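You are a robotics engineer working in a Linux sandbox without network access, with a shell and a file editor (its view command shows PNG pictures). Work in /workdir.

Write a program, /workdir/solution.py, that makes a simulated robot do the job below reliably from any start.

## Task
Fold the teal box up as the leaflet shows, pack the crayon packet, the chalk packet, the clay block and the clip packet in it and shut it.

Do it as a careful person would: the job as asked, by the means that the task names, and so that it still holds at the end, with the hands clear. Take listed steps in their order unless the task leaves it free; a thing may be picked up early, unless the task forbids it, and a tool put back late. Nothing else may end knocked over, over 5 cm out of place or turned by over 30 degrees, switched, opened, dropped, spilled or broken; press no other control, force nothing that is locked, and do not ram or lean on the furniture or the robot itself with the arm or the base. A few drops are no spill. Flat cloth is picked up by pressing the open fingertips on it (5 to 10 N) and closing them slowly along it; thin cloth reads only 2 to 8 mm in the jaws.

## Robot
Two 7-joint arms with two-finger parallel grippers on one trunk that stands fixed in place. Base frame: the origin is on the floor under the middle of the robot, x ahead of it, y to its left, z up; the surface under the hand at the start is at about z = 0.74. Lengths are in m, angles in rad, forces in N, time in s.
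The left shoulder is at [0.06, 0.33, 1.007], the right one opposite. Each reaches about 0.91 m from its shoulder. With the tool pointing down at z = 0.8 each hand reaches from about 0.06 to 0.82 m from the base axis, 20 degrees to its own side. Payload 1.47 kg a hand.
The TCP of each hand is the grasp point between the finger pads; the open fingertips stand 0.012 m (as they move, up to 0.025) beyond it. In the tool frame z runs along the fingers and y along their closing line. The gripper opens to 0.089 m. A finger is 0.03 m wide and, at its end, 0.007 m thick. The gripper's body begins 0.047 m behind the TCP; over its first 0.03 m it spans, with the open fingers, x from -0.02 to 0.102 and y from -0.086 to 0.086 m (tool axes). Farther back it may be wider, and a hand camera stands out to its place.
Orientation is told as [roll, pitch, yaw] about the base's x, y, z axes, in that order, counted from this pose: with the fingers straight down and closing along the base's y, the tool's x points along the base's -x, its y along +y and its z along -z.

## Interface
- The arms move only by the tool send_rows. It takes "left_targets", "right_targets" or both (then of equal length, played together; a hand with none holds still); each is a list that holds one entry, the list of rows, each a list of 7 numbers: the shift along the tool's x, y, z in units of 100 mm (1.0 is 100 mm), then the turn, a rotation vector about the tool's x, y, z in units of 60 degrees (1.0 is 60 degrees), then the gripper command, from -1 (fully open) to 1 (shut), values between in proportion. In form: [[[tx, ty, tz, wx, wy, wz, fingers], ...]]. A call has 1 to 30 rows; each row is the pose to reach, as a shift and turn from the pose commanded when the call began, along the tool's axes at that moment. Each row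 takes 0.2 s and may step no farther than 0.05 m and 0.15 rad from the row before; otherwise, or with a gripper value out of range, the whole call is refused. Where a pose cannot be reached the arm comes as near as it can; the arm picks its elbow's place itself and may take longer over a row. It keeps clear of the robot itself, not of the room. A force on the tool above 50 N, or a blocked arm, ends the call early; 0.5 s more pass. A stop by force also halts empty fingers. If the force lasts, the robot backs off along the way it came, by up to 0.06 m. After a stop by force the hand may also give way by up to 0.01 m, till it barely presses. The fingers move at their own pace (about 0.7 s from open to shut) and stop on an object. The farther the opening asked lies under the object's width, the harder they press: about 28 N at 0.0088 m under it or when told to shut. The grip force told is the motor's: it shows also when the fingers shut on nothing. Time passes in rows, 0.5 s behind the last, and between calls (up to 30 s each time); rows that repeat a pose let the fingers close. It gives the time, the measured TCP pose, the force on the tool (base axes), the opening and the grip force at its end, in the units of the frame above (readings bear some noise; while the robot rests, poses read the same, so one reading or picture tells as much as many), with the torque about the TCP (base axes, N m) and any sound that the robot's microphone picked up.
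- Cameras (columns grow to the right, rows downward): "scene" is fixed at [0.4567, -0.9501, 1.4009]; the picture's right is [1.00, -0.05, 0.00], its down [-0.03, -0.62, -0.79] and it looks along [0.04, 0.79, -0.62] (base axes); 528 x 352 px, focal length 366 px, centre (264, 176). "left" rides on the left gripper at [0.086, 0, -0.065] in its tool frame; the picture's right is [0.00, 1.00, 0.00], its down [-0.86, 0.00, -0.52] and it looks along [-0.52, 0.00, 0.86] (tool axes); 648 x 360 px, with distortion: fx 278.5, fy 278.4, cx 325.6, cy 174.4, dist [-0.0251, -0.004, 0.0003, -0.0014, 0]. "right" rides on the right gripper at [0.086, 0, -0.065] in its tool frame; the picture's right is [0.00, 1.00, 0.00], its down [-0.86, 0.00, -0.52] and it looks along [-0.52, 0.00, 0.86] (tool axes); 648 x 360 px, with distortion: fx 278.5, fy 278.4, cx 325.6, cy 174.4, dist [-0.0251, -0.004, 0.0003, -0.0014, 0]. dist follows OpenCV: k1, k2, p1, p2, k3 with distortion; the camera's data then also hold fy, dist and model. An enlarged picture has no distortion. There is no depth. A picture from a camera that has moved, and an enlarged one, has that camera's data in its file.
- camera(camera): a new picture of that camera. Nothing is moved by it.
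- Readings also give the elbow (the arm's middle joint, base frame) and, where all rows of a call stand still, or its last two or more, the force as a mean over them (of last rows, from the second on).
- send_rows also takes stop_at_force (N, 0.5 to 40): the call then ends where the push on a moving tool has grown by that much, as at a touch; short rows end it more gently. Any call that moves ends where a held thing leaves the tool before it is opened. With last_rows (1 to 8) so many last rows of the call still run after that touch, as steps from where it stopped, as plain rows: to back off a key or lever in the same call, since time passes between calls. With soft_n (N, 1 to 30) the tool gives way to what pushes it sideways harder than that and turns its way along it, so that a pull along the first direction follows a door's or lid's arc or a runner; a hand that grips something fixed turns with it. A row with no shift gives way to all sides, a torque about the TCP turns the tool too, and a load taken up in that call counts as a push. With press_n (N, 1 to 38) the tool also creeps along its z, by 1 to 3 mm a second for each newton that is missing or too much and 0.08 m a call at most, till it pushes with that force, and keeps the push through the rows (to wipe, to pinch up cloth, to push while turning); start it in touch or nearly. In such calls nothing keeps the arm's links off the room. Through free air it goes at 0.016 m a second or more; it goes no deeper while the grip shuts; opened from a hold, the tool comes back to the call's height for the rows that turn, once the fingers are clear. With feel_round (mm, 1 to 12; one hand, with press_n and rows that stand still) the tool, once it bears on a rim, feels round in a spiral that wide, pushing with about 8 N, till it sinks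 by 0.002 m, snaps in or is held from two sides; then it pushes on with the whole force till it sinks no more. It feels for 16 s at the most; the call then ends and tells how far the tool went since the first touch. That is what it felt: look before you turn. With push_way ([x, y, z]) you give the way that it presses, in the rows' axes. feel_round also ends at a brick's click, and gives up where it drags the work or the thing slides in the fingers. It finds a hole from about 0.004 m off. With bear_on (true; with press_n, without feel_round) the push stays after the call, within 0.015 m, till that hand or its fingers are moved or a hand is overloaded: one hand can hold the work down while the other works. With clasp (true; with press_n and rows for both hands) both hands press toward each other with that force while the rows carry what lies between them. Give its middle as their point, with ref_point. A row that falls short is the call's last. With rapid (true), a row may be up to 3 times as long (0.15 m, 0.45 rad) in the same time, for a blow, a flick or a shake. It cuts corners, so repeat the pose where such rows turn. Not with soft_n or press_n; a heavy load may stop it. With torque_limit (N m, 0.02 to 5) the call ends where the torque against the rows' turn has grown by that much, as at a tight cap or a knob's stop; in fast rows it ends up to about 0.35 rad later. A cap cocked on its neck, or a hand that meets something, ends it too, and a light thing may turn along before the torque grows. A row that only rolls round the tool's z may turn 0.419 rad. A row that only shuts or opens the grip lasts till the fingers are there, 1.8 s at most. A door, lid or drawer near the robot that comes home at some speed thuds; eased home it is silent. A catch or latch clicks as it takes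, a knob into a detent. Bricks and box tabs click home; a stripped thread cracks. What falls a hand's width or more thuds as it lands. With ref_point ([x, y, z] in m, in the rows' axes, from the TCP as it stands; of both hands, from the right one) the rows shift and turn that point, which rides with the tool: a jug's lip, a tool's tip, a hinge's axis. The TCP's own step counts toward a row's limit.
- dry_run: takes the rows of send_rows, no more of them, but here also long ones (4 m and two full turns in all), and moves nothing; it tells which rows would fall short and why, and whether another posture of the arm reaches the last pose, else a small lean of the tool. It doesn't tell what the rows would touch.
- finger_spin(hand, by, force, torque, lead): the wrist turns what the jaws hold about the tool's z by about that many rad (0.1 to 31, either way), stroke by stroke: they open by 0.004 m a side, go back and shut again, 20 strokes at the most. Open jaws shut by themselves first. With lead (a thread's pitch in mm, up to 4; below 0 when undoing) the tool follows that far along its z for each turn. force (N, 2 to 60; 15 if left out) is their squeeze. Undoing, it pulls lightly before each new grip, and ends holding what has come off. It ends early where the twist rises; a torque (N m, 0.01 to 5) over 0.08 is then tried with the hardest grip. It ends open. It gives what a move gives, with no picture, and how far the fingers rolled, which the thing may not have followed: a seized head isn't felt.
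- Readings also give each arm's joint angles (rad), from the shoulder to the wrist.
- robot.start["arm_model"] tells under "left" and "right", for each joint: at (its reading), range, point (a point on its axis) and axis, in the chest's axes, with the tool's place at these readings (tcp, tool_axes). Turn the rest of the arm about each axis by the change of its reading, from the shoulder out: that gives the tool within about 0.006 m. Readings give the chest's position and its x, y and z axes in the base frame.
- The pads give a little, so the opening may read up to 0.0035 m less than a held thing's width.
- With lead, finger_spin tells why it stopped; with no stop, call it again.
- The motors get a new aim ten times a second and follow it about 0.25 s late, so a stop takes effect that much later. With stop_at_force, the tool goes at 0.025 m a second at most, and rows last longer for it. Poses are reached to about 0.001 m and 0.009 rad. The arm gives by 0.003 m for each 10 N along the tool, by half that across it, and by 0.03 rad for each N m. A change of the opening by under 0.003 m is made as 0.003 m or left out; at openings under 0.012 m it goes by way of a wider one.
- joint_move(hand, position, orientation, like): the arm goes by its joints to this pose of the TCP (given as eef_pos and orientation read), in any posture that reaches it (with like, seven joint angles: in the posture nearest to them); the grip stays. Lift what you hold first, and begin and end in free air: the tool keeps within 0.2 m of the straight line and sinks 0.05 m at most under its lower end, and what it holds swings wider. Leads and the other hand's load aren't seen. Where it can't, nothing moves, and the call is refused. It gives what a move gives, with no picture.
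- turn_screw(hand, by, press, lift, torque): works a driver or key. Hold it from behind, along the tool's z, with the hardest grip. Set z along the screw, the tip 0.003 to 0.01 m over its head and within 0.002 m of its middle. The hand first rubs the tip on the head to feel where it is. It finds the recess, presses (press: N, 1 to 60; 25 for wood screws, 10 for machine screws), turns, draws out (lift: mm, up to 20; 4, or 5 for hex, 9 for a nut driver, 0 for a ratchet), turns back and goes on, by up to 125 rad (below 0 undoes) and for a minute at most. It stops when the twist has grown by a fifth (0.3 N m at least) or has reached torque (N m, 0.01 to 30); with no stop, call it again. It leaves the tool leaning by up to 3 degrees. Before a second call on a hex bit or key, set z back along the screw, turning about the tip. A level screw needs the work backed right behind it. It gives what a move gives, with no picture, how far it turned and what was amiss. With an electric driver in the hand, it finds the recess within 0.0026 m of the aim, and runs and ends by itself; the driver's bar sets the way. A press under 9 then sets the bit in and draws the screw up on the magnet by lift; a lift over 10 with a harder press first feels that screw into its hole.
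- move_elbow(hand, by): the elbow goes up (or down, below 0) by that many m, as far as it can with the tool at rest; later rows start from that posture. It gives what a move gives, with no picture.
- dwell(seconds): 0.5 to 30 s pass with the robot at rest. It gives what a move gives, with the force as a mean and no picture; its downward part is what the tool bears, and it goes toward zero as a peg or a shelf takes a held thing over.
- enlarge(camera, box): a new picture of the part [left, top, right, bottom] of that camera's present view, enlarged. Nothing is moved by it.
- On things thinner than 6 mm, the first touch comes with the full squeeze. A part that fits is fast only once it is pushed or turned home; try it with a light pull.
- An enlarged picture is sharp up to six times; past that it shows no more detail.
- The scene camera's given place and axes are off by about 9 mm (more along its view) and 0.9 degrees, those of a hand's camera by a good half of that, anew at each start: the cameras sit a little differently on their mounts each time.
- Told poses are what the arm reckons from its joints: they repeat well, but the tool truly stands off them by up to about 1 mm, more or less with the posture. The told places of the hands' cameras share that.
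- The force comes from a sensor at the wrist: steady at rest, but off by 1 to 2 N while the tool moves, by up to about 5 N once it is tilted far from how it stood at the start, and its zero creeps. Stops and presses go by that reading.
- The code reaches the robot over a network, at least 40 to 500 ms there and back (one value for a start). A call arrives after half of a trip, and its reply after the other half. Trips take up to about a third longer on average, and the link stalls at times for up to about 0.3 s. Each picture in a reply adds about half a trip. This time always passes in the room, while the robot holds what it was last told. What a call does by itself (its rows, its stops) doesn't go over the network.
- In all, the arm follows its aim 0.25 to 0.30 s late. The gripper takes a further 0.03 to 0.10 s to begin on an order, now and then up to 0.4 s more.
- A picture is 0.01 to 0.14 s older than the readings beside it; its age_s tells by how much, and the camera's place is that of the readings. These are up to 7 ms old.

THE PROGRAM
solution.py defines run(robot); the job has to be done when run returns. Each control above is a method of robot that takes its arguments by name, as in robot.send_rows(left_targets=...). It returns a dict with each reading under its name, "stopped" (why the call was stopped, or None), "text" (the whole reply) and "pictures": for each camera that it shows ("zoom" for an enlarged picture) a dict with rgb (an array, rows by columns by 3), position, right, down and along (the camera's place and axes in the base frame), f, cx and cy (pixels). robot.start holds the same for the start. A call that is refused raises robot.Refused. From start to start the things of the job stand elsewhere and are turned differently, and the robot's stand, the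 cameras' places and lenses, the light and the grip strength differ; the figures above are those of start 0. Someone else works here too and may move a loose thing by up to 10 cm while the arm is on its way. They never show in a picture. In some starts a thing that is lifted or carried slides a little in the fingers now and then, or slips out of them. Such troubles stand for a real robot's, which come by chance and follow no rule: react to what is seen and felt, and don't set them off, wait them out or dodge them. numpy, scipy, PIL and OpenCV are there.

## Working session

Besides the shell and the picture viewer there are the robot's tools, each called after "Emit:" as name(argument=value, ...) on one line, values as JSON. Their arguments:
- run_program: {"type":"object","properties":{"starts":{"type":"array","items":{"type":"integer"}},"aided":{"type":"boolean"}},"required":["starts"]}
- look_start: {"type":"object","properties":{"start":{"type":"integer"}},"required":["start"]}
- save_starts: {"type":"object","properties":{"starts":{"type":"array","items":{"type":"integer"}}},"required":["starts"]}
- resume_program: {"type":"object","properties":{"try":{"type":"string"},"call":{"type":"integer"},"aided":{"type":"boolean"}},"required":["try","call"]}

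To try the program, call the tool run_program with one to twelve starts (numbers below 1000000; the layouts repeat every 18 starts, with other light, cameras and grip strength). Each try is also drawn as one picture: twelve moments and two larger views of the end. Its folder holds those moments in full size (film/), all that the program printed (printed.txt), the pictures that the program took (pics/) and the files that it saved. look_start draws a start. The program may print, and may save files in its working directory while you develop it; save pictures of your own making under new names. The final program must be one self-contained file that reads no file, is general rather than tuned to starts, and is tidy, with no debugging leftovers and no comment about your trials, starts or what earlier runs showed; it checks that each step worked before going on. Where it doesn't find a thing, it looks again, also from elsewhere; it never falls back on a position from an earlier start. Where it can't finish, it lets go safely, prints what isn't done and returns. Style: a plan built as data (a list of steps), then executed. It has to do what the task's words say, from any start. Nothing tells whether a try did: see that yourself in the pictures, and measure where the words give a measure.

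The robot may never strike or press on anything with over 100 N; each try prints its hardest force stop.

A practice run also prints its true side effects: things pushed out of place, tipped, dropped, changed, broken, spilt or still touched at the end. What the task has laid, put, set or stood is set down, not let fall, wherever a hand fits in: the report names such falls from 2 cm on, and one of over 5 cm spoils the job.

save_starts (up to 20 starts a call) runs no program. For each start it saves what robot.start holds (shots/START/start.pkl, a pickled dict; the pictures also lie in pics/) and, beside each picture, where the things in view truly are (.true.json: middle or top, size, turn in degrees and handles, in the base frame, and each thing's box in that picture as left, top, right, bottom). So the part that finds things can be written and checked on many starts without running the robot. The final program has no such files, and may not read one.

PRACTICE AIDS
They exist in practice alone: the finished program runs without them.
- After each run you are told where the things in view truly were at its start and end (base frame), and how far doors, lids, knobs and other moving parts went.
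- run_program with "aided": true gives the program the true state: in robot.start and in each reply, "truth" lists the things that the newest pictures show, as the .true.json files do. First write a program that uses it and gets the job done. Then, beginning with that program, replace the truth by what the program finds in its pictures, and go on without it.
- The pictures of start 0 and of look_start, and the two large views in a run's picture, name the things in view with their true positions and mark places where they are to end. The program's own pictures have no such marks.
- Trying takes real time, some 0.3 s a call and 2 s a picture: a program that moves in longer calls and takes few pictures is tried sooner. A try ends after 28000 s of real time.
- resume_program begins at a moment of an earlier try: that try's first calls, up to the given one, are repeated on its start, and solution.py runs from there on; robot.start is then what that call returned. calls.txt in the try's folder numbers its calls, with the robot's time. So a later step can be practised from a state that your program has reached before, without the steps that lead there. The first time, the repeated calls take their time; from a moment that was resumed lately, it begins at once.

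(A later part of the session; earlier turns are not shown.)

```bash
cd /workdir && ls && cat build.py && wc -l src/*.py && cat src/a_base.py
```

```text
body.py
bp.py
build.py
d_job_open_stroke.py
dev.py
ed.py
ev.py
ev2.py
head.py
hs.py
lg.sh
lib0.py
lib1.py
lk.py
main.py
mk9.sh
mock.py
mont.py
p1.py
p2.py
p2b.py
p3.py
pics
ps.py
pst.py
rect.py
res.py
runs
sh.sh
shots
solution.py
src
src_bak_051
src_bak_066
start0
t1.py
t10.py
t11.py
t12.py
t13.py
t14.py
t2.py
t3.py
t4.py
t5.py
t6.py
t7.py
t8.py
t9.py
tail.py
tm.py
topv.py
truthlib.py
v
vt.py
"""build.py [final] | build.py FIRST LAST [RUN]  -> solution.py"""
import sys,json,glob,re
parts=[open('/workdir/src/'+f).read().strip('\n') for f in('a_base.py','b_vision.py','b2_table.py','c_arms.py','d_job.py','e_pack.py')]
src='\n\n\n'.join(parts[:5])+'\n\n'+parts[5]+'\n'
if sys.argv[1]!='final':
    first,last=int(sys.argv[1]),int(sys.argv[2]); state=None
    if len(sys.argv)>3:
        d=glob.glob(f'/workdir/runs/{sys.argv[3]}')[0]
        i,t,state=[s for s in map(json.loads,open(d+'/states.txt')) if s[0]==first][-1]
        calls=[l for l in open(d+'/calls.txt')]
        print('state time',t); 
        for l in calls:
            m=re.findall(r'(\d+\.\d+) s',l) or re.findall(r'(\d+\.\d+)',l)
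            if m and abs(float(m[0])-t)<0.35: print(l.strip()[:100])
    src+=open('/workdir/dev.py').read().replace('__FIRST__',str(first)).replace('__LAST__',str(last)).replace('__STATE__',repr(state)).replace('__FILE__','True')
open('/workdir/solution.py','w').write(src)
import os
if os.environ.get('PROBE'): open('/workdir/solution.py','a').write('\n'+open(os.environ['PROBE']).read())
  102 src/a_base.py
  155 src/b2_table.py
  284 src/b_vision.py
  173 src/c_arms.py
  511 src/d_job.py
  263 src/e_pack.py
   15 src/survey_main.py
 1503 total
"""Fold a roll-end mailer box, pack four packets in it and shut it.

Lengths are in mm and angles in degrees. The box frame has its origin on the table under the
middle of the box's base; U points to the box's left side, V to its front, Z up.
"""
import re
from collections import namedtuple

import cv2
import numpy as np
from scipy import ndimage
from scipy.optimize import least_squares
from scipy.spatial.transform import Rotation

U, V, Z = np.eye(3)
HANDS = ("left", "right")
OTHER = {"left": "right", "right": "left"}
SHOULDER = {"left": np.array([60.0, 330.0, 1007.0]), "right": np.array([60.0, -330.0, 1007.0])}
TABLE = 740.0
OPEN = 89.0
FINGER_HALF_WIDTH = 14.5
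FINGER_END = 4.3


class Failed(Exception):
    """A step did not work, and trying again did not help."""


# ---------------------------------------------------------------- geometry

def unit(vector):
    return np.asarray(vector, float) / np.linalg.norm(vector)


def turn(axis, angle):
    return Rotation.from_rotvec(unit(axis) * np.radians(angle)).as_matrix()


def frame(axes, origin):
    pose = np.eye(4)
    pose[:3, :3], pose[:3, 3] = axes, origin
    return pose


def table_frame(x, y, yaw):
    return frame(turn(Z, yaw), (x, y, TABLE))


def carry(pose, points):
    return np.asarray(points, float) @ pose[:3, :3].T + pose[:3, 3]


def shifted(pose, step):
    return frame(pose[:3, :3], pose[:3, 3] + step)


def bearing(vector):
    return np.degrees(np.arctan2(vector[1], vector[0]))


def heading(angle):
    return turn(Z, angle) @ U


def wrapped(angle, period=360):
    return (angle + period / 2) % period - period / 2


def raised(outward, angle):
    """The direction that stands `angle` above `outward`."""
    return outward * np.cos(np.radians(angle)) + Z * np.sin(np.radians(angle))


def aim(camera, lean=(0, 0, 0)):
    """Tool axes: fingers down, the camera toward `camera`, the wrist tilted by the vector `lean`."""
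    upright = np.column_stack([unit(camera), np.cross(unit(camera), Z), -Z])
    return Rotation.from_rotvec(np.radians(np.cross(Z, lean))).as_matrix() @ upright


def unaim(axes):
    """The camera's bearing and the lean from which `aim` makes these axes."""
    up = -axes[:, 2]
    flat = np.hypot(up[0], up[1])
    lean = np.array([up[0], up[1], 0.0]) / max(flat, 1e-9) * np.degrees(np.arctan2(flat, up[2]))
    return bearing(Rotation.from_rotvec(-np.radians(np.cross(Z, lean))).apply(axes[:, 0])), lean


def tip(width):
    """The point midway between the fingertips, in the tool frame; they swing forward as they close."""
    return Z * (np.sqrt(55 ** 2 - (width / 2 - 9) ** 2) - 30)


def pad(axes, side, width, thickness=0.0):
    """The tip of the finger toward `side`: its pad's edge, or with `thickness` its back's."""
    return tip(width) + V * np.sign(axes[:, 1] @ side) * (width / 2 + thickness)


def flank(axes, side, width):
    """The point between the fingertips' narrow ends that face toward `side`."""
    return tip(width) + U * np.sign(round(axes[:, 0] @ side, 3)) * FINGER_HALF_WIDTH
```

```bash
cd /workdir && cat src/b_vision.py
```

```text
# ---------------------------------------------------------------- the box as hinged panels

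CARD = 3.0


class Panel:
    """A convex piece of card, described where it lies in the flat blank."""

    def __init__(self, outline, parent=None, hinge=(0, 0), outward=U):
        self.parent, self.outward = parent, outward
        self.hinge = np.array([*hinge, CARD / 2])
        self.corners = cv2.convexHull(np.float32(outline))[:, 0].astype(float)
        self.length = max((self.corners - hinge) @ outward[:2])
        faces, limits, samples = [Z, -Z], [CARD, 0.0], []
        for first, second in zip(self.corners, np.roll(self.corners, -1, axis=0)):
            along = np.append(unit(second - first), 0)
            faces.append(np.cross(along, Z))
            limits.append(faces[-1][:2] @ first)
            count = int(np.linalg.norm(second - first) / 5)
            for part in (np.arange(count) + 0.5) / max(count, 1):
                for height, face in ((CARD, Z), (0.0, -Z)):
                    samples.append([np.append(first + part * (second - first), height), along, faces[-1], face])
        self.faces, self.limits, self.samples = np.array(faces), np.array(limits), np.array(samples)

    def bent(self, angle):
        axes = turn(np.cross(self.outward, Z), angle)
        return frame(axes, self.hinge - axes @ self.hinge)

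    def is_hit(self, eye, rays):
        slope = rays @ self.faces.T
        distance = (self.limits - self.faces @ eye) / np.where(slope == 0, 1e-12, slope)
        return np.where(slope < 0, distance, 0).max(axis=1) < np.where(slope < 0, np.inf, distance).min(axis=1)


def make_panels():
    def strip(*half):
        return [(sign * u, v) for u, v in half for sign in (1, -1)]

    panels = {
        "base": Panel(strip((101.5, 86.5), (101.5, -86.5))),
        "front wall": Panel(strip((101.5, 86.5), (101.5, 139.6)), "base", (0, 86.5), V),
        "wall top": Panel(strip((98.6, 139.6), (98.6, 146.6)), "front wall", (0, 139.6), V),
        "inner wall": Panel(strip((98.6, 146.6), (95.6, 196.5)), "wall top", (0, 146.6), V),
        "back wall": Panel(strip((101.5, -86.5), (101.5, -139.6)), "base", (0, -86.5), -V),
        "lid": Panel(strip((97, -139.6), (97, -302)), "back wall", (0, -139.6), -V),
        "flap": Panel(strip((91.5, -302), (79.5, -346)), "lid", (0, -302), -V),
    }
    wing = [(97, -147), (106, -149), (116, -155), (128, -170), (140.8, -196), (140.8, -278), (97, -295)]
    ear = [(104.5, 83.2), (152, 83.2), (152, 121.7), (142, 142.2), (104.5, 142.2)]
    for side, su in (("left", 1), ("right", -1)):
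        wall = [(su * u, v) for u in (101.5, 154.3) for v in (83.2, -83.2)]
        panels[f"{side} side"] = Panel(wall, "base", (su * 101.5, 0), su * U)
        panels[f"{side} wing"] = Panel([(su * u, v) for u, v in wing], "lid", (su * 97, -220), su * U)
        tab = [(su * u, v) for u, v in ((37, 196.5), (73, 196.5), (71, 199.3), (39, 199.3))]
        panels[f"{side} tab"] = Panel(tab, "inner wall", (0, 196.5), V)
        for end, sv in (("front", 1), ("back", -1)):
            panels[f"{side} {end} ear"] = Panel([(su * u, sv * v) for u, v in ear], f"{side} side",
                                                (su * 101.5, sv * 83.2), sv * V)
    return panels


PANELS = make_panels()


class Box:
    """Where the box lies (x, y, yaw) and how far each panel is folded."""

    def __init__(self, place, angles=None):
        self.place = np.array(place, float)
        self.angles = dict(angles or dict.fromkeys(PANELS, 0.0))
        self.error = np.inf

    def folded(self, angles):
        return Box(self.place, {**self.angles, **angles})

    def distance(self, place):
        """How far the box's corners lie from where they would at another place."""
        return np.linalg.norm(self.place[:2] - place[:2]) + 3 * abs(wrapped(self.place[2] - place[2]))

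    @property
    def pose(self):
        return table_frame(*self.place)

    def panel_poses(self):
        poses = {None: self.pose}
        for name, panel in PANELS.items():
            poses[name] = poses[panel.parent] @ panel.bent(self.angles[name])
        return poses

    def hits(self, view, pixels):
        """For each panel, which of the pixels it covers."""
        rays, poses = view.rays(pixels), self.panel_poses()
        inverses = (np.linalg.inv(poses[name]) for name in PANELS)
        return np.array([panel.is_hit(carry(inverse, view.pose[:3, 3]), rays @ inverse[:3, :3].T)
                         for panel, inverse in zip(PANELS.values(), inverses)])

    def covers(self, view, pixels):
        return self.hits(view, pixels).any(axis=0)

    def silhouette(self, view):
        """Points where the printed faces end in the picture: (panel, flat point, pixel, outward normal)."""
        poses, found = self.panel_poses(), []
        for index, (name, panel) in enumerate(PANELS.items()):
            point, along, outward, face = panel.samples.transpose(1, 0, 2)
            sight = carry(np.linalg.inv(poses[name]), view.pose[:3, 3]) - point
            pixel, ahead, beyond = (view.project(carry(poses[name], point + step)) for step in (0, along, outward))
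            keep = ((sight * face).sum(1) > 0.15 * np.linalg.norm(sight, axis=1)) & view.shows(pixel, 5)
            normal = (ahead - pixel)[keep] @ [[0, 1], [-1, 0]]
            normal *= np.sign((normal * (beyond - pixel)[keep]).sum(1, keepdims=True))
            normal /= np.linalg.norm(normal, axis=1, keepdims=True) + 1e-12
            found.append((np.full(keep.sum(), index), point[keep], pixel[keep], normal))
        index, point, pixel, normal = (np.concatenate(part) for part in zip(*found))
        others = self.hits(view, pixel + 0.5 * normal)
        others[index, np.arange(len(index))] = False
        free = ~others.any(axis=0) & ~self.covers(view, pixel + 6 * normal)
        return index[free], point[free], pixel[free], normal[free]


# ---------------------------------------------------------------- pictures

WOOD = np.array([140.0, 120.0, 88.0])


class Mount:
    """Corrects a camera's told place: by a shift and a turn on its hand, and by a shift in the room."""

    def __init__(self):
        self.on_hand, self.in_room = np.zeros(6), np.zeros(3)

    def correct(self, told):
        swing = Rotation.from_rotvec(self.on_hand[3:], degrees=True).as_matrix()
        return shifted(told, self.in_room) @ frame(swing, self.on_hand[:3])


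class View:
    """A hand camera's picture, freed of distortion and of its colour cast."""

    def __init__(self, picture, mount):
        self.focal = np.array([picture["f"], picture.get("fy", picture["f"])])
        self.centre = np.array([picture["cx"], picture["cy"]])
        lens = np.array([[self.focal[0], 0, self.centre[0]], [0, self.focal[1], self.centre[1]], [0, 0, 1]])
        rgb = cv2.undistort(np.ascontiguousarray(picture["rgb"][..., :3]), lens,
                            np.array(picture.get("dist", np.zeros(5)), float))
        self.rgb = cv2.GaussianBlur(np.float32(rgb), (0, 0), 0.8)
        axes = Rotation.from_matrix(np.column_stack([picture[key] for key in ("right", "down", "along")]))
        self.told = frame(axes.as_matrix(), 1000 * np.array(picture["position"]))
        self.mount = mount
        brown = self.rgb[self._brown()]
        if len(brown) > 4000 and np.percentile(brown[:, 1], 95) > 80:
            self.rgb *= WOOD / np.median(brown[brown[:, 1] > 0.75 * np.percentile(brown[:, 1], 95)], axis=0)
        red, green, blue = self.rgb.transpose(2, 0, 1)
        self.tint = (green + blue) / 2 - red
        self.teal = (red < 0.75 * green - 3) & (blue > 0.72 * green) & (blue < 1.3 * green)
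        self.wood = self._brown()
        self.table = self.wood | self._brown(darkest=24, palest=0.76)
        self.dark = (self.rgb.max(axis=2) < 55) & ~self.teal

    def _brown(self, darkest=45, palest=0.85):
        red, green, blue = self.rgb.transpose(2, 0, 1)
        return (red > green) & (red < 1.45 * green) & (blue < palest * green) & (blue > green / 2) & (green > darkest)

    @property
    def pose(self):
        return self.mount.correct(self.told)

    def project(self, points):
        local = carry(np.linalg.inv(self.pose), points)
        return self.centre + self.focal * local[..., :2] / np.maximum(local[..., 2:], 1e-3)

    def rays(self, pixels):
        return np.column_stack([(pixels - self.centre) / self.focal, np.ones(len(pixels))]) @ self.pose[:3, :3].T

    def on_level(self, pixels, height):
        rays, eye = self.rays(pixels), self.pose[:3, 3]
        return eye + rays * ((height - eye[2]) / np.minimum(rays[:, 2], -0.05))[:, None]

    def shows(self, pixels, margin=0):
        return ((pixels >= margin) & (pixels <= np.array(self.teal.shape[::-1]) - 1 - margin)).all(axis=-1)

    @staticmethod
    def read(layer, pixels):
        return ndimage.map_coordinates(np.float32(layer), [pixels[..., 1], pixels[..., 0]], order=1)

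    def grid(self, step):
        rows, columns = np.mgrid[step // 2:self.teal.shape[0]:step, step // 2:self.teal.shape[1]:step]
        return np.column_stack([columns.ravel(), rows.ravel()]), rows.shape


def largest_patch(mask):
    labels, count = ndimage.label(mask)
    return labels == 1 + np.argmax(np.bincount(labels.ravel())[1:]) if count else mask


def find_edges(view, pixel, normal, reach):
    """How far along each normal the card ends and the table begins; NaN where that is not seen."""
    steps, half = np.arange(-reach - 3, reach + 3.1, 0.5), 6
    line = pixel[:, None] + steps[:, None] * normal[:, None]
    tint, teal, wood = (view.read(layer, line) for layer in (view.tint, view.teal, view.table))
    valid = (teal[:, :-2 * half] > 0.9) & (wood[:, 2 * half:] > 0.9)
    drop = (tint[:, half - 2:-half - 2] - tint[:, half + 2:tint.shape[1] - half + 2]) * valid
    best = np.argmax(drop / (1 + np.abs(steps[half:-half]) / (2 * reach)), axis=1)
    window = np.take_along_axis(tint, best[:, None] + np.arange(2 * half + 1), axis=1)
    share = (window - window[:, -1:]) / np.maximum(window[:, :1] - window[:, -1:], 1)
    return np.where(drop.max(axis=1) > 6, steps[best] + 0.5 * (share.sum(axis=1) - 0.5), np.nan)


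def fit_box(box, views, doubt, reaches, slack=20.0, mount=None):
    """Lays the box's outline on the edges in the views, and returns the box that fits.

    `doubt` names the angles that may be off, and by how much; `slack` does so for the place.
    A `mount` that is given is corrected along the way.
    """
    names = list(doubt)
    prior = np.concatenate([box.place, [box.angles[name] for name in names], [0] * 6 if mount else []])
    spread = np.concatenate([[slack, slack, slack / 4], list(doubt.values()), [6] * 3 + [0.7] * 3 if mount else []])

    def unpack(values):
        if mount:
            mount.on_hand = values[-6:]
        return Box(values[:3], {**box.angles, **dict(zip(names, values[3:]))})

    def misses(values, edges):
        poses = unpack(values).panel_poses()
        stack = np.array([poses[name] for name in PANELS])
        gaps = []
        for view, index, point, seen, normal in edges:
            placed = np.einsum("nij,nj->ni", stack[index, :3, :3], point) + stack[index, :3, 3]
            gaps.append(((view.project(placed) - seen) * normal).sum(axis=1))
        return np.concatenate(gaps)

    values = prior
    for reach in reaches:
        edges = []
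        for view in views:
            index, point, pixel, normal = unpack(values).silhouette(view)
            offset = find_edges(view, pixel, normal, reach)
            seen = np.isfinite(offset)
            edges.append((view, index[seen], point[seen], (pixel + offset[:, None] * normal)[seen], normal[seen]))
        gaps = misses(values, edges)
        slopes = np.column_stack([(misses(values + 0.01 * step, edges) - gaps) / 0.01 for step in np.eye(len(values))])
        for scale in (reach, reach / 2, reach / 3, reach / 4):
            weights = 0.3 / (1 + (gaps / scale) ** 2)
            firmness = slopes.T @ (weights[:, None] * slopes) + np.diag(spread ** -2.0)
            values = values - np.linalg.solve(firmness, slopes.T @ (weights * gaps) + (values - prior) / spread ** 2)
            gaps = misses(values, edges)
    fitted = unpack(values)
    fitted.error = (np.sqrt(np.diag(np.linalg.inv(firmness)))[:3] * (1, 1, 3)).max()
    fitted.count = len(gaps)  # DEV
    return fitted


def mismatch(box, view):
    """The area in mm2 where the picture shows table in place of the box, or more card beside it."""
    pixels, shape = view.grid(4)
    covered = box.covers(view, pixels).reshape(shape)
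    teal, wood = (layer[pixels[:, 1], pixels[:, 0]].reshape(shape) for layer in (view.teal, view.wood))
    joined = ndimage.binary_propagation(teal & covered, mask=teal)
    wrong = ndimage.binary_opening(covered & wood, np.ones((3, 3)))
    extras, count = ndimage.label(ndimage.binary_opening(joined & ~covered, np.ones((2, 2))))
    for extra in (extras == index + 1 for index in range(count)):
        around = ndimage.binary_dilation(extra, iterations=3) & ~teal
        if wood[around].sum() > 0.3 * around.sum():    # the teal drawings on the leaflet lie on white
            wrong |= extra
    depth = carry(np.linalg.inv(view.pose), view.on_level(pixels[wrong.ravel()], TABLE))[:, 2]
    return ((4 * np.minimum(depth, 450) / view.focal[0]) ** 2).sum()


def search_box(angles, view, yaws):
    """The place at which a box folded like this best covers the largest teal patch of a view from above."""
    pixels, shape = view.grid(8)
    patch = largest_patch(ndimage.binary_opening(view.teal, iterations=2))[pixels[:, 1], pixels[:, 0]]
    if patch.sum() < 30:
        return None
    known = patch | view.wood[pixels[:, 1], pixels[:, 0]]
    ground = view.on_level(pixels, TABLE)[:, :2]
    trials = []
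    for yaw in yaws:
        box = Box([*ground[patch].mean(axis=0), yaw], angles)
        for _ in range(4):
            covered = box.covers(view, pixels) & known
            overlap = (covered & patch).sum() / (covered | patch).sum()
            trials.append((overlap, Box(box.place, angles)))
            box.place[:2] += ground[patch].mean(axis=0) - ground[covered].mean(axis=0) if covered.any() else 0
    return max(trials, key=lambda trial: trial[0])[1]
```

```bash
cd /workdir && cat src/b2_table.py src/c_arms.py
```

```text
# ---------------------------------------------------------------- the table and the packets

class TableMap:
    """Where the table's near edge runs, and how far each spot lies from the things that stand on it."""

    CELL = 4
    CORNER = np.array([100.0, -900.0])

    def __init__(self, views, box):
        cells = np.moveaxis(np.mgrid[:230, :360], 0, -1)
        ground = np.concatenate([self.CORNER + self.CELL * cells, np.full((230, 360, 1), TABLE)], axis=-1)
        top, free, taken = np.zeros((3, 230, 360), bool)
        for view in views:
            pixels = view.project(ground)
            lit_wood = view.wood & (view.rgb[..., 1] > 0.65 * WOOD[1])
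            lit, wood, dark = (view.read(layer, pixels) > 0.5 for layer in (lit_wood, view.table, view.dark))
            covered = box.covers(view, pixels.reshape(-1, 2)).reshape(wood.shape)
            top |= lit
            free |= wood | ndimage.binary_dilation(covered, iterations=3)
            taken |= view.shows(pixels, 3) & ~dark
        free = largest_patch(ndimage.binary_opening(ndimage.binary_closing(free), iterations=2))
        top = ndimage.binary_opening(top, iterations=3)
        self.edge = np.percentile(ground[top.argmax(axis=0), 0, 0][top.any(axis=0)], 25)
        self.things = ndimage.binary_opening(taken & ~free & (ground[..., 0] > self.edge + 16), iterations=2)
        self.to_things = self.CELL * (ndimage.distance_transform_edt(~self.things)
                                      - ndimage.distance_transform_edt(self.things))

    def clearance(self, points):
        cells = np.moveaxis((points - self.CORNER) / self.CELL, -1, 0)
        return ndimage.map_coordinates(self.to_things, cells, order=1, mode="nearest")

    def trouble(self, places, room, margin=0):
        """By how many mm a box at these places lacks room, table under it, or the arms' reach."""
        def laid(points):
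            spots = (places[:, :1] + 1j * places[:, 1:2]
                     + np.exp(1j * np.radians(places[:, 2:])) * (np.asarray(points, float) @ [1, 1j]))
            return np.stack([spots.real, spots.imag], axis=-1)

        def past_limits(reaches):
            return np.hstack([np.linalg.norm(laid([spot]) - SHOULDER[hand][:2], axis=-1) - limit
                              for hand, spot, limit in reaches])

        outline = np.concatenate([np.linspace(a, b, 9) for a, b in zip(room.outline, np.roll(room.outline, 1, 0))])
        crowded = margin - self.clearance(laid(np.concatenate([outline, 0.6 * outline]))).min(axis=1)
        overhang = margin + self.edge - laid([(-105, 90), (-105, -90), (-80, -300)])[..., 0].min(axis=1)
        far = margin + past_limits(room.farthest).max(axis=1)
        near = margin - past_limits(room.nearest).min(axis=1)
        askew = 2 * np.maximum(-8 - wrapped(places[:, 2]), wrapped(places[:, 2]) - room.most_yaw)
        brink = 12 + margin / 2 - np.abs(laid([room.footing])[:, 0, 0] - self.edge)
        return np.maximum([2 * crowded, overhang, far, near, askew, 3 * brink], 0).sum(axis=0)

    def best_place(self, room):
        places = np.mgrid[350:571:5, -330:-69:5, -8:17:4].reshape(3, -1).T.astype(float)
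        unease = (((places - (470, -110, 0)) / (30, 60, 5)) ** 2).sum(axis=1)
        return places[np.argmin(self.trouble(places, room) + 0.5 * self.trouble(places, room, 10) + unease)]


Packet = namedtuple("Packet", "size hue hue_span pale slot")
PACKETS = {
    "crayon packet": Packet((90, 52, 16), 50, 8, 0.42, (-37, 31)),
    "chalk packet": Packet((82, 44, 20), 225, 20, 0.17, (-42, -38)),
    "clay block": Packet((75, 40, 18), 0, 14, 0.17, (43, -38)),
    "clip packet": Packet((60, 40, 18), 125, 24, 0.11, (48, 31)),
}
BOARD = 9.0
Sighting = namedtuple("Sighting", "foot yaw miss")


def packet_patch(view, packet, level):
    """The pixels of a packet's colour that lie together, without its dim mirror images in the fingers."""
    hue, saturation, value = cv2.cvtColor(view.rgb / 255, cv2.COLOR_RGB2HSV).transpose(2, 0, 1)
    chroma = saturation * value * (np.abs(wrapped(hue - packet.hue)) < packet.hue_span)
    strong = chroma[(chroma > 0.05) & (saturation > packet.pale + 0.07)]
    coloured = chroma > max(0.05, 0.17 * np.percentile(strong, 90) if len(strong) else 0)
    seeds = ndimage.binary_opening(coloured & (saturation > packet.pale + 0.07), iterations=2)
    pixels = np.argwhere(seeds)[:, ::-1]
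    ground = view.on_level(pixels, level + packet.size[2])
    on_table = np.linalg.norm(ground[:, :2] - (550, 0), axis=1) < 520
    seeds[pixels[~on_table, 1], pixels[~on_table, 0]] = False
    if not seeds.any():
        return seeds
    middle = view.on_level(np.argwhere(largest_patch(seeds))[:, ::-1], level + packet.size[2]).mean(axis=0)
    apart = np.linalg.norm(ground - middle, axis=1) > packet.size[0]
    seeds[pixels[apart, 1], pixels[apart, 0]] = False
    return ndimage.binary_dilation(seeds, iterations=12,
                                   mask=ndimage.binary_opening(coloured & (saturation > packet.pale)))


def beyond_hull(points, corners):
    """How far each point lies outside the corners' convex hull."""
    hull = corners[cv2.convexHull(np.float32(corners), returnPoints=False)[:, 0]]
    normals = (np.roll(hull, -1, axis=0) - hull) @ [[0, -1], [1, 0]]
    normals /= np.linalg.norm(normals, axis=1, keepdims=True) + 1e-9
    return (points @ normals.T - (hull * normals).sum(axis=1)).max(axis=1)


def fit_packet(view, packet, rim, level):
    """The place of a packet, lying on this level, whose outline best fits the rim's pixels."""
    block = (np.mgrid[:2, :2, :2].reshape(3, -1).T - (0.5, 0.5, 0)) * packet.size

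    def misses(values):
        x, y, yaw, swell = values
        corners = view.project(carry(frame(turn(Z, yaw), (x, y, level)), block))
        return np.append(beyond_hull(rim, corners) - swell, 3 * swell)

    middle, _, angle = cv2.minAreaRect(np.float32(view.on_level(rim, level + 0.7 * packet.size[2])[:, :2]))
    fit = min((least_squares(misses, [*middle, angle + quarter, 0], loss="soft_l1", f_scale=0.7, diff_step=1e-5)
               for quarter in (0, 90)), key=lambda result: result.cost)
    miss = np.percentile(np.abs(fit.fun), 75) + max(0, abs(fit.x[3]) - 1.5)
    return Sighting(np.append(fit.x[:2], level), fit.x[2], miss)


def sight_packet(view, packet, levels=()):
    """Finds a packet by its colour. Gives the middle of its underside and its turn, or None.

    It lies on one of the `levels`; without them, on what is seen around it or on another packet.
    """
    patch = packet_patch(view, packet, levels[0] if levels else TABLE + BOARD)
    rim = np.argwhere(patch & ~ndimage.binary_erosion(patch))[:, ::-1].astype(float)
    if patch.sum() < 120:
        return None
    rim = rim[(beyond_hull(rim, rim) > -1.5) & view.shows(rim, 4)]
    if len(rim) < 30:
        return None
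    if not levels:
        ring = ndimage.binary_dilation(patch, iterations=8) & ~ndimage.binary_dilation(patch, iterations=4)
        ground = TABLE + (CARD if view.teal[ring].mean() > 0.4 else 0 if view.wood[ring].mean() > 0.55 else BOARD)
        levels = ground + np.array([0, 9, 18])
    sightings = [fit_packet(view, packet, rim, level) for level in levels]
    return sightings[0] if sightings[0].miss < 1.5 else min(sightings, key=lambda sighting: sighting.miss)


def rectangle(size, pose, height=0.0):
    """Points along the outline of a rectangle of this length and width, centred on the pose."""
    corners = np.array([(1, 1), (-1, 1), (-1, -1), (1, -1)]) * size[:2] / 2
    points = np.concatenate([np.linspace(a, b, 40) for a, b in zip(corners, np.roll(corners, 1, axis=0))])
    return carry(pose, np.column_stack([points, np.full(len(points), height)]))


def packet_pose(seen):
    return frame(turn(Z, seen.yaw), seen.foot)


def freeing_shift(packet, seen, hindrances, need):
    """The short way to slide a packet so that it has the room that fingers `need` at its long sides, or None."""
    shifts = np.mgrid[-36:37:3, -36:37:3].reshape(2, -1).T
    local = carry(np.linalg.inv(packet_pose(seen)), hindrances)
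    offsets = np.abs(local[local[:, 2] > 5, :2] - shifts[:, None])
    gaps = offsets - np.array(packet.size[:2]) / 2
    room = np.where(offsets[..., 0] < FINGER_HALF_WIDTH + 4, gaps[..., 1], np.inf).min(axis=1)
    lack = np.maximum(0, need + 6 - room) + np.maximum(0, 2 - gaps.max(axis=2).min(axis=1))
    best = shifts[np.argmin(3 * lack + np.linalg.norm(shifts, axis=1))]
    if room[len(shifts) // 2] > need or not best.any():
        return None
    return turn(Z, seen.yaw) @ np.append(best, 0)
# ---------------------------------------------------------------- arms

EASY_PLACE = {"left": (580, 220, 1080), "right": (540, -380, 1080)}
EASY_POSTURE = (0.5, 0.25, -0.45, 1.8, 0.2, 1.1, 0.0)


class Arms:
    """Turns paths of (pose, opening) into rows, and keeps the poses that the robot counts from."""

    def __init__(self, robot):
        self.robot = robot
        self.reply = robot.start
        self.aimed = {hand: self.pose(hand) for hand in HANDS}
        self.opening = {hand: min(OPEN, self.width(hand)) for hand in HANDS}
        self.pressing = {}
        self.clicks = 0

    def pose(self, hand):
        axes = Rotation.from_euler("xyz", self.reply[hand + "_orientation"]).as_matrix()
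        return frame(axes @ np.diag([-1.0, 1.0, -1.0]), 1000 * np.array(self.reply[hand + "_eef_pos"]))

    def width(self, hand):
        return 1000 * self.reply[hand + "_gripper_width"]

    def force(self, hand):
        return np.array(self.reply.get(hand + "_mean force", self.reply[hand + "_contact_force"]))

    def dwell(self, seconds):
        self.reply = self.robot.dwell(seconds=seconds)

    def move(self, hand, path, **options):
        return self.move_both({hand: path}, **options)

    def nudge(self, hand, step, **options):
        return self.move(hand, [(shifted(self.aimed[hand], step), self.opening[hand])], **options)

    def grip(self, hand, opening):
        self.move(hand, [(self.aimed[hand], opening)], rest=3)
        return self.width(hand)

    def move_both(self, paths, speed=200, wait=0, rest=0, chances=5, **options):
        """Follows the paths side by side. Tells whether they were followed to their ends."""
        last = {hand: (self.aimed[hand], self.opening[hand]) for hand in paths}
        rows = [last] * wait
        for waypoints in zip(*paths.values()):
            goal = dict(zip(paths, waypoints))
            count = max(self._row_count(last[hand][0], goal[hand][0], speed) for hand in paths)
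            rows += [{hand: self._between(last[hand], goal[hand], (i + 1) / count) for hand in paths}
                     for i in range(count)]
            last = goal
        return self._play(rows + [last] * rest, chances, options)

    @staticmethod
    def _row_count(start, end, speed):
        angle = Rotation.from_matrix(start[:3, :3].T @ end[:3, :3]).magnitude()
        distance = np.linalg.norm(end[:3, 3] - start[:3, 3])
        return max(1, int(np.ceil(max(distance / (0.2 * speed), angle / 0.145) - 1e-6)))

    @staticmethod
    def _between(start, end, part):
        (first, first_width), (second, second_width) = start, end
        swing = Rotation.from_matrix(first[:3, :3].T @ second[:3, :3]).as_rotvec()
        axes = first[:3, :3] @ Rotation.from_rotvec(swing * part).as_matrix()
        return (frame(axes, first[:3, 3] + part * (second[:3, 3] - first[:3, 3])),
                first_width + part * (second_width - first_width))

    def _row(self, hand, pose, opening):
        step = np.linalg.inv(self.aimed[hand]) @ pose
        swing = Rotation.from_matrix(step[:3, :3]).as_rotvec(degrees=True)
        return [float(x) for x in (*step[:3, 3] / 100, *swing / 60, np.clip(1 - 2 * opening / OPEN, -1, 1))]

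    def _play(self, rows, chances, options):
        count = 1
        while count < min(30, len(rows)):
            if max(np.linalg.norm(self._row(hand, *goal)[3:6]) for hand, goal in rows[count].items()) > 2.8:
                break
            count += 1
        targets = {hand + "_targets": [[self._row(hand, *row[hand]) for row in rows[:count]]] for hand in rows[0]}
        self.reply = reply = self.robot.send_rows(**targets, **options)
        self.clicks += sum(line.count("click") for line in reply["text"].splitlines() if "heard" in line)
        short = re.search(r"(left|right) hand out of reach.*?row (\d+)", reply["text"])
        if reply["stopped"]:
            found = re.search(r"row (\d+)", reply["stopped"])
            count = min(int(found.group(1)), count) - 1 if found else 0
            if not self._after_stop(rows[count]):
                return False
        else:
            count = min(int(short.group(2)), count) if short else count
            for hand, (pose, opening) in rows[count - 1].items():
                self.aimed[hand] = self.pose(hand) if short and short.group(1) == hand else pose
                self.opening[hand] = opening
                if "press_n" in options:
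                    self.recount(hand)
        if count == len(rows):
            return True
        chances -= bool(reply["stopped"] or short)
        rest = {hand: [row[hand] for row in rows[count:]] for hand in rows[0]}
        return chances >= 0 and self.move_both(rest, speed=240, chances=chances, **options)

    def _after_stop(self, row):
        """Both hands now count from where they stand, so a holding hand has to press again.

        Tells whether the path may go on, as it may when card slipped off the fingers or jolted the holding hand.
        """
        reply = self.reply
        self.aimed = {hand: self.pose(hand) for hand in HANDS}
        self.opening.update({hand: opening for hand, (_, opening) in row.items()})
        holders = [hand for hand in self.pressing if hand not in row]
        for hand in holders:
            self.move(hand, [(self.pressing[hand][1], self.opening[hand])], speed=40)
        self.reply = reply
        return any(words in reply["stopped"] for words in ["held thing", *(f"({hand} hand)" for hand in holders)])

    def _swing(self, hand, goal):
        """The turn about the vertical to the goal's bearing that keeps the last joint in range."""
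        start = self.aimed[hand]
        swing = unaim(goal[:3, :3])[0] - unaim(start[:3, :3])[0]
        arm_swing = bearing(goal[:3, 3] - SHOULDER[hand]) - bearing(start[:3, 3] - SHOULDER[hand])
        joint = np.degrees(self.reply[hand + "_joint angles"][6])
        sense = 1 if hand == "left" else -1
        return min(swing + 360 * np.arange(-2, 3), key=lambda s: abs(joint + sense * (s - arm_swing)))

    def travel(self, hand, goal, opening, height=120, speed=230):
        """Goes up to `height` above the table, across, and down to the goal."""
        start = self.aimed[hand]
        (first, first_lean), (_, lean) = unaim(start[:3, :3]), unaim(goal[:3, :3])
        swing = self._swing(hand, goal)
        here, there = (np.append(pose[:2, 3], max(pose[2, 3], TABLE + height)) for pose in (start, goal))
        angle = np.hypot(swing, np.linalg.norm(lean - first_lean))
        count = int(max(np.linalg.norm(there - here) / (0.19 * speed), angle / 7.8)) + 1
        path = [(frame(start[:3, :3], here), self.opening[hand])] if here[2] > start[2, 3] else []
        for part in np.arange(1, count + 1) / count:
            axes = aim(heading(first + part * swing), first_lean + part * (lean - first_lean))
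            path.append((frame(axes, here + part * (there - here)), opening))
        if not self.move(hand, path + [(goal, opening)], speed=speed):
            raise Failed(f"the {hand} hand did not get through")
        if self.recount(hand):
            self.move(hand, [(goal, opening)], speed=60)

    def is_wound_up(self, hand):
        """Whether the wrist has flipped over or a joint has wandered toward its end; both cost reach."""
        joints = np.degrees(self.reply[hand + "_joint angles"])
        leaning_back = joints[1] < -15 and joints[0] > 80
        return joints[5] < -20 or leaning_back or np.abs(joints[[0, 2, 4]]).max() > 115

    def settle(self, hand, goal, opening, height=120):
        """Travels to the goal, and comes there anew if the arm is wound up."""
        self.travel(hand, goal, opening, height)
        if self.is_wound_up(hand):
            self.unwind(hand)
            self.travel(hand, goal, opening, height)

    def unwind(self, hand):
        """Takes the arm into an easy posture, high above the table."""
        start, opening = self.aimed[hand], self.opening[hand]
        roll = np.degrees(self.reply[hand + "_joint angles"][6]) / (4 if hand == "left" else -4)
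        axes = start[:3, :3] @ turn(Z, roll)
        above = np.append(start[:2, 3], max(start[2, 3], TABLE + 200))
        self.move(hand, [(frame(axes, above), opening), (frame(axes, EASY_PLACE[hand]), opening)])
        self.reply = self.robot.joint_move(hand=hand, position=[x / 1000 for x in EASY_PLACE[hand]],
                                           orientation=[0.0, 0.0, np.pi], like=list(EASY_POSTURE))
        self.aimed[hand] = self.pose(hand)

    def recount(self, hand):
        """Counts from where the hand stands if that is off its aim. Tells whether it was."""
        aimed, pose = self.aimed[hand], self.pose(hand)
        if Rotation.from_matrix(aimed[:3, :3].T @ pose[:3, :3]).magnitude() > 0.04:
            self.aimed[hand] = pose
        elif np.linalg.norm(pose[:3, 3] - aimed[:3, 3]) > 2.2:
            self.aimed[hand] = frame(aimed[:3, :3], pose[:3, 3])
        return self.aimed[hand] is not aimed
```

```bash
cd /workdir && sed -n 1,300p src/d_job.py
```

```text
# ---------------------------------------------------------------- the job

Hold = namedtuple("Hold", "hand spot lean width camera", defaults=(30, None))
Crease = namedtuple("Crease", "prise_at lift_at push_at camera push rest lean dwell")
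# The outline that has to be clear; points (hand, spot, limit) that must not lie too far from that
# hand's shoulder, and ones that must not lie too near to it; how far the box may be turned; and
# where a fingertip feels for the table, so that it must not come down on the table's edge.
Room = namedtuple("Room", "outline farthest nearest most_yaw footing")

CREASES = {
    "right side": Crease(50, 50, -20, -V, 162, 83, 12, 8),
    "left side": Crease(50, 50, -20, -V, 167, 83, 12, 8),
    "left wing": Crease(-215, -262, -262, -V, 168, 86, 12, 5),
    "right wing": Crease(-215, -262, -262, -V, 167, 86, 12, 5),
    "flap": Crease(0, 0, 0, U, 121, 55, 20, 3),
}
ROOM_FOR_FRONT = Room([(30, 232), (110, 218), (195, 150), (195, -150), (155, -290), (95, -361), (-95, -361),
                       (-155, -290), (-195, -150), (-195, 150), (-110, 218), (-30, 232)],
                      [("left", (0, 50), 690), ("right", (160, 50), 660)],
                      [("right", (-200, 50), 225), ("right", (-160, 0), 215), ("right", (-110, -135), 215)],
                      8, (-160, 50))
ROOM_FOR_WING = Room([(120, 110), (150, 60), (195, -170), (195, -300), (95, -361), (-95, -361), (-155, -290),
                      (-120, 110)], [("left", (-45, -180), 770)], [("right", (0, -200), 200)], 12, (148, -215))
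ROOM_FOR_LID = Room([(120, 110), (150, 60), (130, -300), (95, -390), (-95, -390), (-195, -300), (-195, -170),
                     (-120, 110)], [("left", (48, -38), 690), ("left", (50, -175), 800), ("left", (0, -180), 770)],
                    [("right", (-190, -262), 232), ("right", (-152, -215), 225)], 16, (-148, -215))
OVERVIEW = {"left": (480, 230, 1090), "right": (460, -230, 1090)}
CALIBRATION = {"right": ((V, (0, -150, 170)), (U, (0, -20, 150)), (-V, (0, -170, 170))),
               "left": ((V, (0, 190, 170)), (-V, (-20, 120, 190)), (U, (-20, 110, 150)))}
FRONT = ("front wall", "wall top", "inner wall")
FRONT_STATES = {"rolled": (90, 85, 94), "raised": (42, 32, 8), "sprung": (51, 56, 38), "bent": (42, 48, 16),
                "curled": (0, 25, 8), "prised": (0, 12, 0), "flat": (0, 0, 0)}
BACK = ("back wall", "lid")
BACK_STATES = {"raised": (41, 6), "low": (33, 6), "high": (49, 8), "sagged": (22, 6), "lifted": (13, 6),
               "flat": (0, 0)}
LID_STATES = {"shut": (89, 92), "ajar": (85, 80), "gaping": (70, 60), "sprung": (50, 45), "pushed": (48, 25),
              "raised": (41, 6)}
MISMATCH_LIMIT = 1300
CARRY = 70


class Job:
    def __init__(self, robot):
        self.robot, self.arms = robot, Arms(robot)
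        self.mounts = {hand: Mount() for hand in HANDS}
        self.box = None
        self.states = []    # how the panels being folded may have come to stand
        self.doubt = {}     # how far the panels' angles may be off
        self.setbacks = 0   # how often the present step has failed
        self.table = self.room = self.home = None
        self.held = self.carried = None
        self.push = {}
        self.placings = dict.fromkeys(PACKETS.values(), 0)
        self.finger_room = dict.fromkeys(PACKETS.values(), 19)

    def at(self, axes, point, anchor=(0, 0, 0)):
        """The tool pose that brings the tool's `anchor` to a point of the box frame."""
        return self.box.pose @ frame(axes, np.asarray(point, float) - axes @ anchor)

    def way(self, direction):
        return self.box.pose[:3, :3] @ direction

    def in_box(self, points):
        return carry(np.linalg.inv(self.box.pose), points)

    def follow(self, hand, path, **options):
        if not self.arms.move(hand, path, **options):
            raise Failed(f"the {hand} hand was stopped: {self.arms.reply['stopped'] or 'out of reach'}")

    def has_card(self, hand):
        return 1 < self.arms.width(hand) < 6

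    @property
    def lid_is_up(self):
        return self.box.angles["back wall"] > 10

    # ------------------------------------------------------------ looking

    def view(self, hand):
        return View(self.robot.camera(camera=hand)["pictures"][hand], self.mounts[hand])

    def overview(self, hand, shift=(0, 0, 0)):
        self.arms.travel(hand, frame(aim(U, -31 * U), np.add(OVERVIEW[hand], shift)), OPEN, height=300)
        return self.view(hand)

    def lookout(self, hand, hold=None):
        """A pose at the hand's own end of the box, from where it sees the box."""
        hold = hold or self.held
        if hand == "left":
            pose = self.at(aim(U, 20 * V), (75, 135, 200))
            stretch = (pose[:3, 3] - SHOULDER[hand]) * (1, 1, 0)
            return shifted(pose, min(0, 690 - np.linalg.norm(stretch)) * unit(stretch))
        if self.lid_is_up:
            return self.at(aim(-V), (0, -260, 260))
        return self.at(aim(-V), (0, min(-170, hold.spot[1] - 160) if hold else -170, 170))

    def stand_by(self, *hands):
        self.station({hand: (self.lookout(hand), OPEN) for hand in hands})

    def station(self, goals):
        """Takes the hands to their poses and openings; the one that makes way for the other goes first."""
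        def leeway(hand):
            return np.linalg.norm(goals[hand][0][:2, 3] - self.arms.aimed[OTHER[hand]][:2, 3])

        for hand in sorted(goals, key=leeway, reverse=True):
            height = min(goals[hand][0][2, 3] - TABLE, 260 if hand == "right" else 170)
            self.arms.settle(hand, *goals[hand], height=max(height, 110))

    def begin(self, names, states):
        """Notes which panels are about to be folded, and how they may come to stand."""
        self.states = [dict(zip(names, state)) for state in states]
        self.doubt.update(dict.fromkeys(names, 10))

    def finish(self, doubt):
        for name in self.states[0]:
            self.doubt[name] = doubt
        self.doubt = {name: value for name, value in self.doubt.items() if value}
        self.states = []

    def fit(self, box, view, slack):
        """Fits the box in the state that suits the picture best, and as it is expected to stand."""
        guesses = [box, *map(box.folded, self.states)]
        best = np.argmin([mismatch(guess, view) + 15 * index for index, guess in enumerate(guesses)])
        fitted = [fit_box(guesses[index], [view], self.doubt, (slack, slack / 2, slack / 4, 3), slack)
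                  for index in ((best, 0) if best else (0,))]
        return min(fitted, key=lambda candidate: mismatch(candidate, view))

    def search(self, view, yaws):
        box = search_box(self.box and self.box.angles, view, yaws)
        return box and self.fit(box, view, 30)

    def fits(self, box, view, leeway=1):
        leeway *= 1 + self.setbacks / 3
        return box is not None and box.error < 1.5 * leeway and mismatch(box, view) < MISMATCH_LIMIT * leeway

    def sees_box(self, view):
        """Brings the box up to date from a picture, if that shows it well enough."""
        box = self.fit(self.box, view, 16)
        if not self.fits(box, view):
            box = self.search(view, self.box.place[2] + np.arange(-40, 41, 10))
            if not self.fits(box, view):
                return False
        self.box = box
        return True

    def look(self, hand, expected=()):
        """Looks at the box; `expected` are the angles that the panels being folded should have now."""
        if expected:
            self.box.angles.update(zip(self.states[0], expected))
        if not self.sees_box(self.view(hand)):
            raise Failed("the box does not look as expected")

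    def check_home(self):
        if self.box.distance(self.home) > 35:
            raise Failed("the box has left its place")

    def find_box(self):
        """Finds the box from above, wherever it lies. Gives the overviews, by hand."""
        yaws = self.box.place[2] + np.arange(-45, 46, 15) if self.table else np.arange(0, 360, 15)
        for shift in ((0, 0, 0), (50, 80, 30), (-50, -100, 30)):
            views = {hand: self.overview(hand, shift) for hand in HANDS}
            for view in (views["right"], views["left"]):
                box = self.search(view, yaws)
                if self.fits(box, view, leeway=3):
                    self.box = box
                    return views
        raise Failed("the box was not found")

    def survey(self):
        """Finds the blank, and from it how each camera sits on its hand."""
        self.mounts = {hand: Mount() for hand in HANDS}
        overviews, places = self.find_box(), {}
        for hand, spots in CALIBRATION.items():
            views = [overviews[hand]]
            for camera, point in spots:
                self.arms.travel(hand, frame(aim(camera), carry(self.box.pose, point)), OPEN)
                views.append(self.view(hand))
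            box = fit_box(self.box, views, {}, (20, 10, 5, 3, 3), mount=self.mounts[hand])
            if not all(self.fits(box, view) for view in views):
                raise Failed("the pictures of the blank do not agree")
            self.box, places[hand] = box, box.place
        if self.box.distance(places["right"]) > 12:
            raise Failed("the cameras do not agree")
        for hand in HANDS:
            self.mounts[hand].in_room[:2] = (places[OTHER[hand]] - places[hand])[:2] / 2
        self.table = TableMap(overviews.values(), self.box)

    # ------------------------------------------------------------ holding and sliding

    def bearing_on(self, hold, height):
        """The pose that has the holding fingers' lowest corner `height` above the table."""
        axes = aim(-hold.lean if hold.camera is None else hold.camera, hold.lean)
        return self.at(axes, (*hold.spot, height), flank(axes, hold.lean, hold.width))

    def hold(self, hold):
        """Presses the card to the table with one hand, and takes the other to where it can watch."""
        if hold is self.held:
            return
        self.release()
        hand, watcher = hold.hand, OTHER[hold.hand]

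        def check_place():
            planned = self.box.place
            self.look(watcher)
            self.check_home()
            if self.box.distance(planned) > 15:
                raise Failed("the box has moved")

        self.station({watcher: (self.lookout(watcher, hold), OPEN), hand: (self.bearing_on(hold, 70), hold.width)})
        check_place()
        free = self.bearing_on(hold, 8)
        self.follow(hand, [(free, hold.width)], speed=60, stop_at_force=8)
        unloaded = self.arms.force(hand)[2]
        # The arm yields away from its shoulder under load, so it presses slightly toward it.
        down = -Z - 0.4 * unit((free[:3, 3] - SHOULDER[hand]) * (1, 1, 0))
        touching = shifted(free, -5 * Z)
        self.arms.pressing[hand] = (free, free)
        self.held = hold
        self.follow(hand, [(touching, hold.width), (shifted(touching, 8 * down), hold.width)], speed=25, rest=2)
        force = self.arms.force(hand)[2] - unloaded
        pressed = shifted(touching, (8 + np.clip((30 - force) / max(force / 7, 1.1), 0, 19)) * down)
        self.follow(hand, [(pressed, hold.width)], speed=25, rest=2)
        self.arms.pressing[hand] = (free, pressed)
        if self.arms.force(hand)[2] - unloaded < 15:
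            raise Failed("the holding hand does not press")
        check_place()

    def release(self):
        self.held = None
        for hand in list(self.arms.pressing):
            free, _ = self.arms.pressing.pop(hand)
            opening = self.arms.opening[hand]
            self.arms.move(hand, [(free, opening), (shifted(free, 65 * Z), opening)], speed=80)

    def make_room(self, room):
        """Moves the box to where the hands have room around it and can reach it."""
        self.room = room
        self.release()
        goal = self.table.best_place(room)
        for tolerance in (2, 3, 5, 8, 12, 16):
            self.stand_by(*HANDS)
            self.look("left" if self.lid_is_up else "right")
            trouble = self.table.trouble(np.array([self.box.place, goal]), room)
            if trouble[0] < trouble[1] + tolerance or self.box.distance(goal) < 2 + tolerance:
                self.home = self.box.place
                return
            if self.box.angles["front wall"] > 80:
                self.tow(goal)
            else:
                self.drag(goal)
        raise Failed("the box does not slide into place")

    def slide(self, hands, goal, overshoot, speed):
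        """Moves the hands as if they were fixed to the box while it goes to the goal."""
        start = self.box.place
        step = np.append(goal[:2] - start[:2], wrapped(goal[2] - start[2]))
        parts = np.linspace(0, 1 + overshoot, 2 + int(self.box.distance(goal) / 20))[1:]
        moves = [table_frame(*start + part * step) @ np.linalg.inv(self.box.pose) for part in parts]
        self.arms.move_both({hand: [(move @ self.arms.aimed[hand], self.arms.opening[hand]) for move in moves]
                             for hand in hands}, speed=speed, rest=1)
        self.box = Box(start + step, self.box.angles)

    def drag(self, goal):
        """Drags the card under the fingertips of both hands; it lags a little, for it follows only friction."""
        front = 170 if self.box.angles["front wall"] < 10 else 20
        back = next((v for v in (-320, -280, -230) if carry(self.box.pose, v * V)[0] > self.table.edge + 45), -170)

        def fingertips(height):
            return {hand: [(self.at(aim(camera), (0, v, height), tip(60)), 60)]
                    for hand, camera, v in (("left", U, front), ("right", -V, back))}

        self.station({hand: path[0] for hand, path in fingertips(70).items()})
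        if not self.arms.move_both(fingertips(8), speed=60, stop_at_force=8):
            raise Failed("a hand landed on something")
        self.arms.move_both(fingertips(-2), speed=30)
        self.slide(HANDS, goal, 0.08 + 4 / self.box.distance(goal), speed=25)
        self.arms.move_both(fingertips(70), speed=120)

    def tow(self, goal):
        """Takes the box by its front wall and slides it."""
        hand = "left"

        def astride(height, width):
            return [(self.at(aim(U), (0, 83.5, height), tip(10)), width)]

        self.arms.travel(hand, *astride(70, 40)[0])
        self.follow(hand, astride(32, 40), speed=60, stop_at_force=5)
        if not 5 < self.arms.grip(hand, 0) < 15:
            raise Failed("the front wall was missed")
        self.slide([hand], goal, 0, speed=50)
        self.arms.grip(hand, 36)
        self.arms.nudge(hand, 50 * Z, speed=100)

    # ------------------------------------------------------------ folding

    def prise(self, hand, edge, outward, camera, arc, force, width, away):
        """Presses a finger pad against a flat panel's edge, lifts the edge along the arc and lets it go."""
        axes = aim(camera, 6 * outward)
        finger = pad(axes, outward, width)
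        self.arms.travel(hand, self.at(axes, edge + 6 * outward + 12 * Z, finger), width)
```

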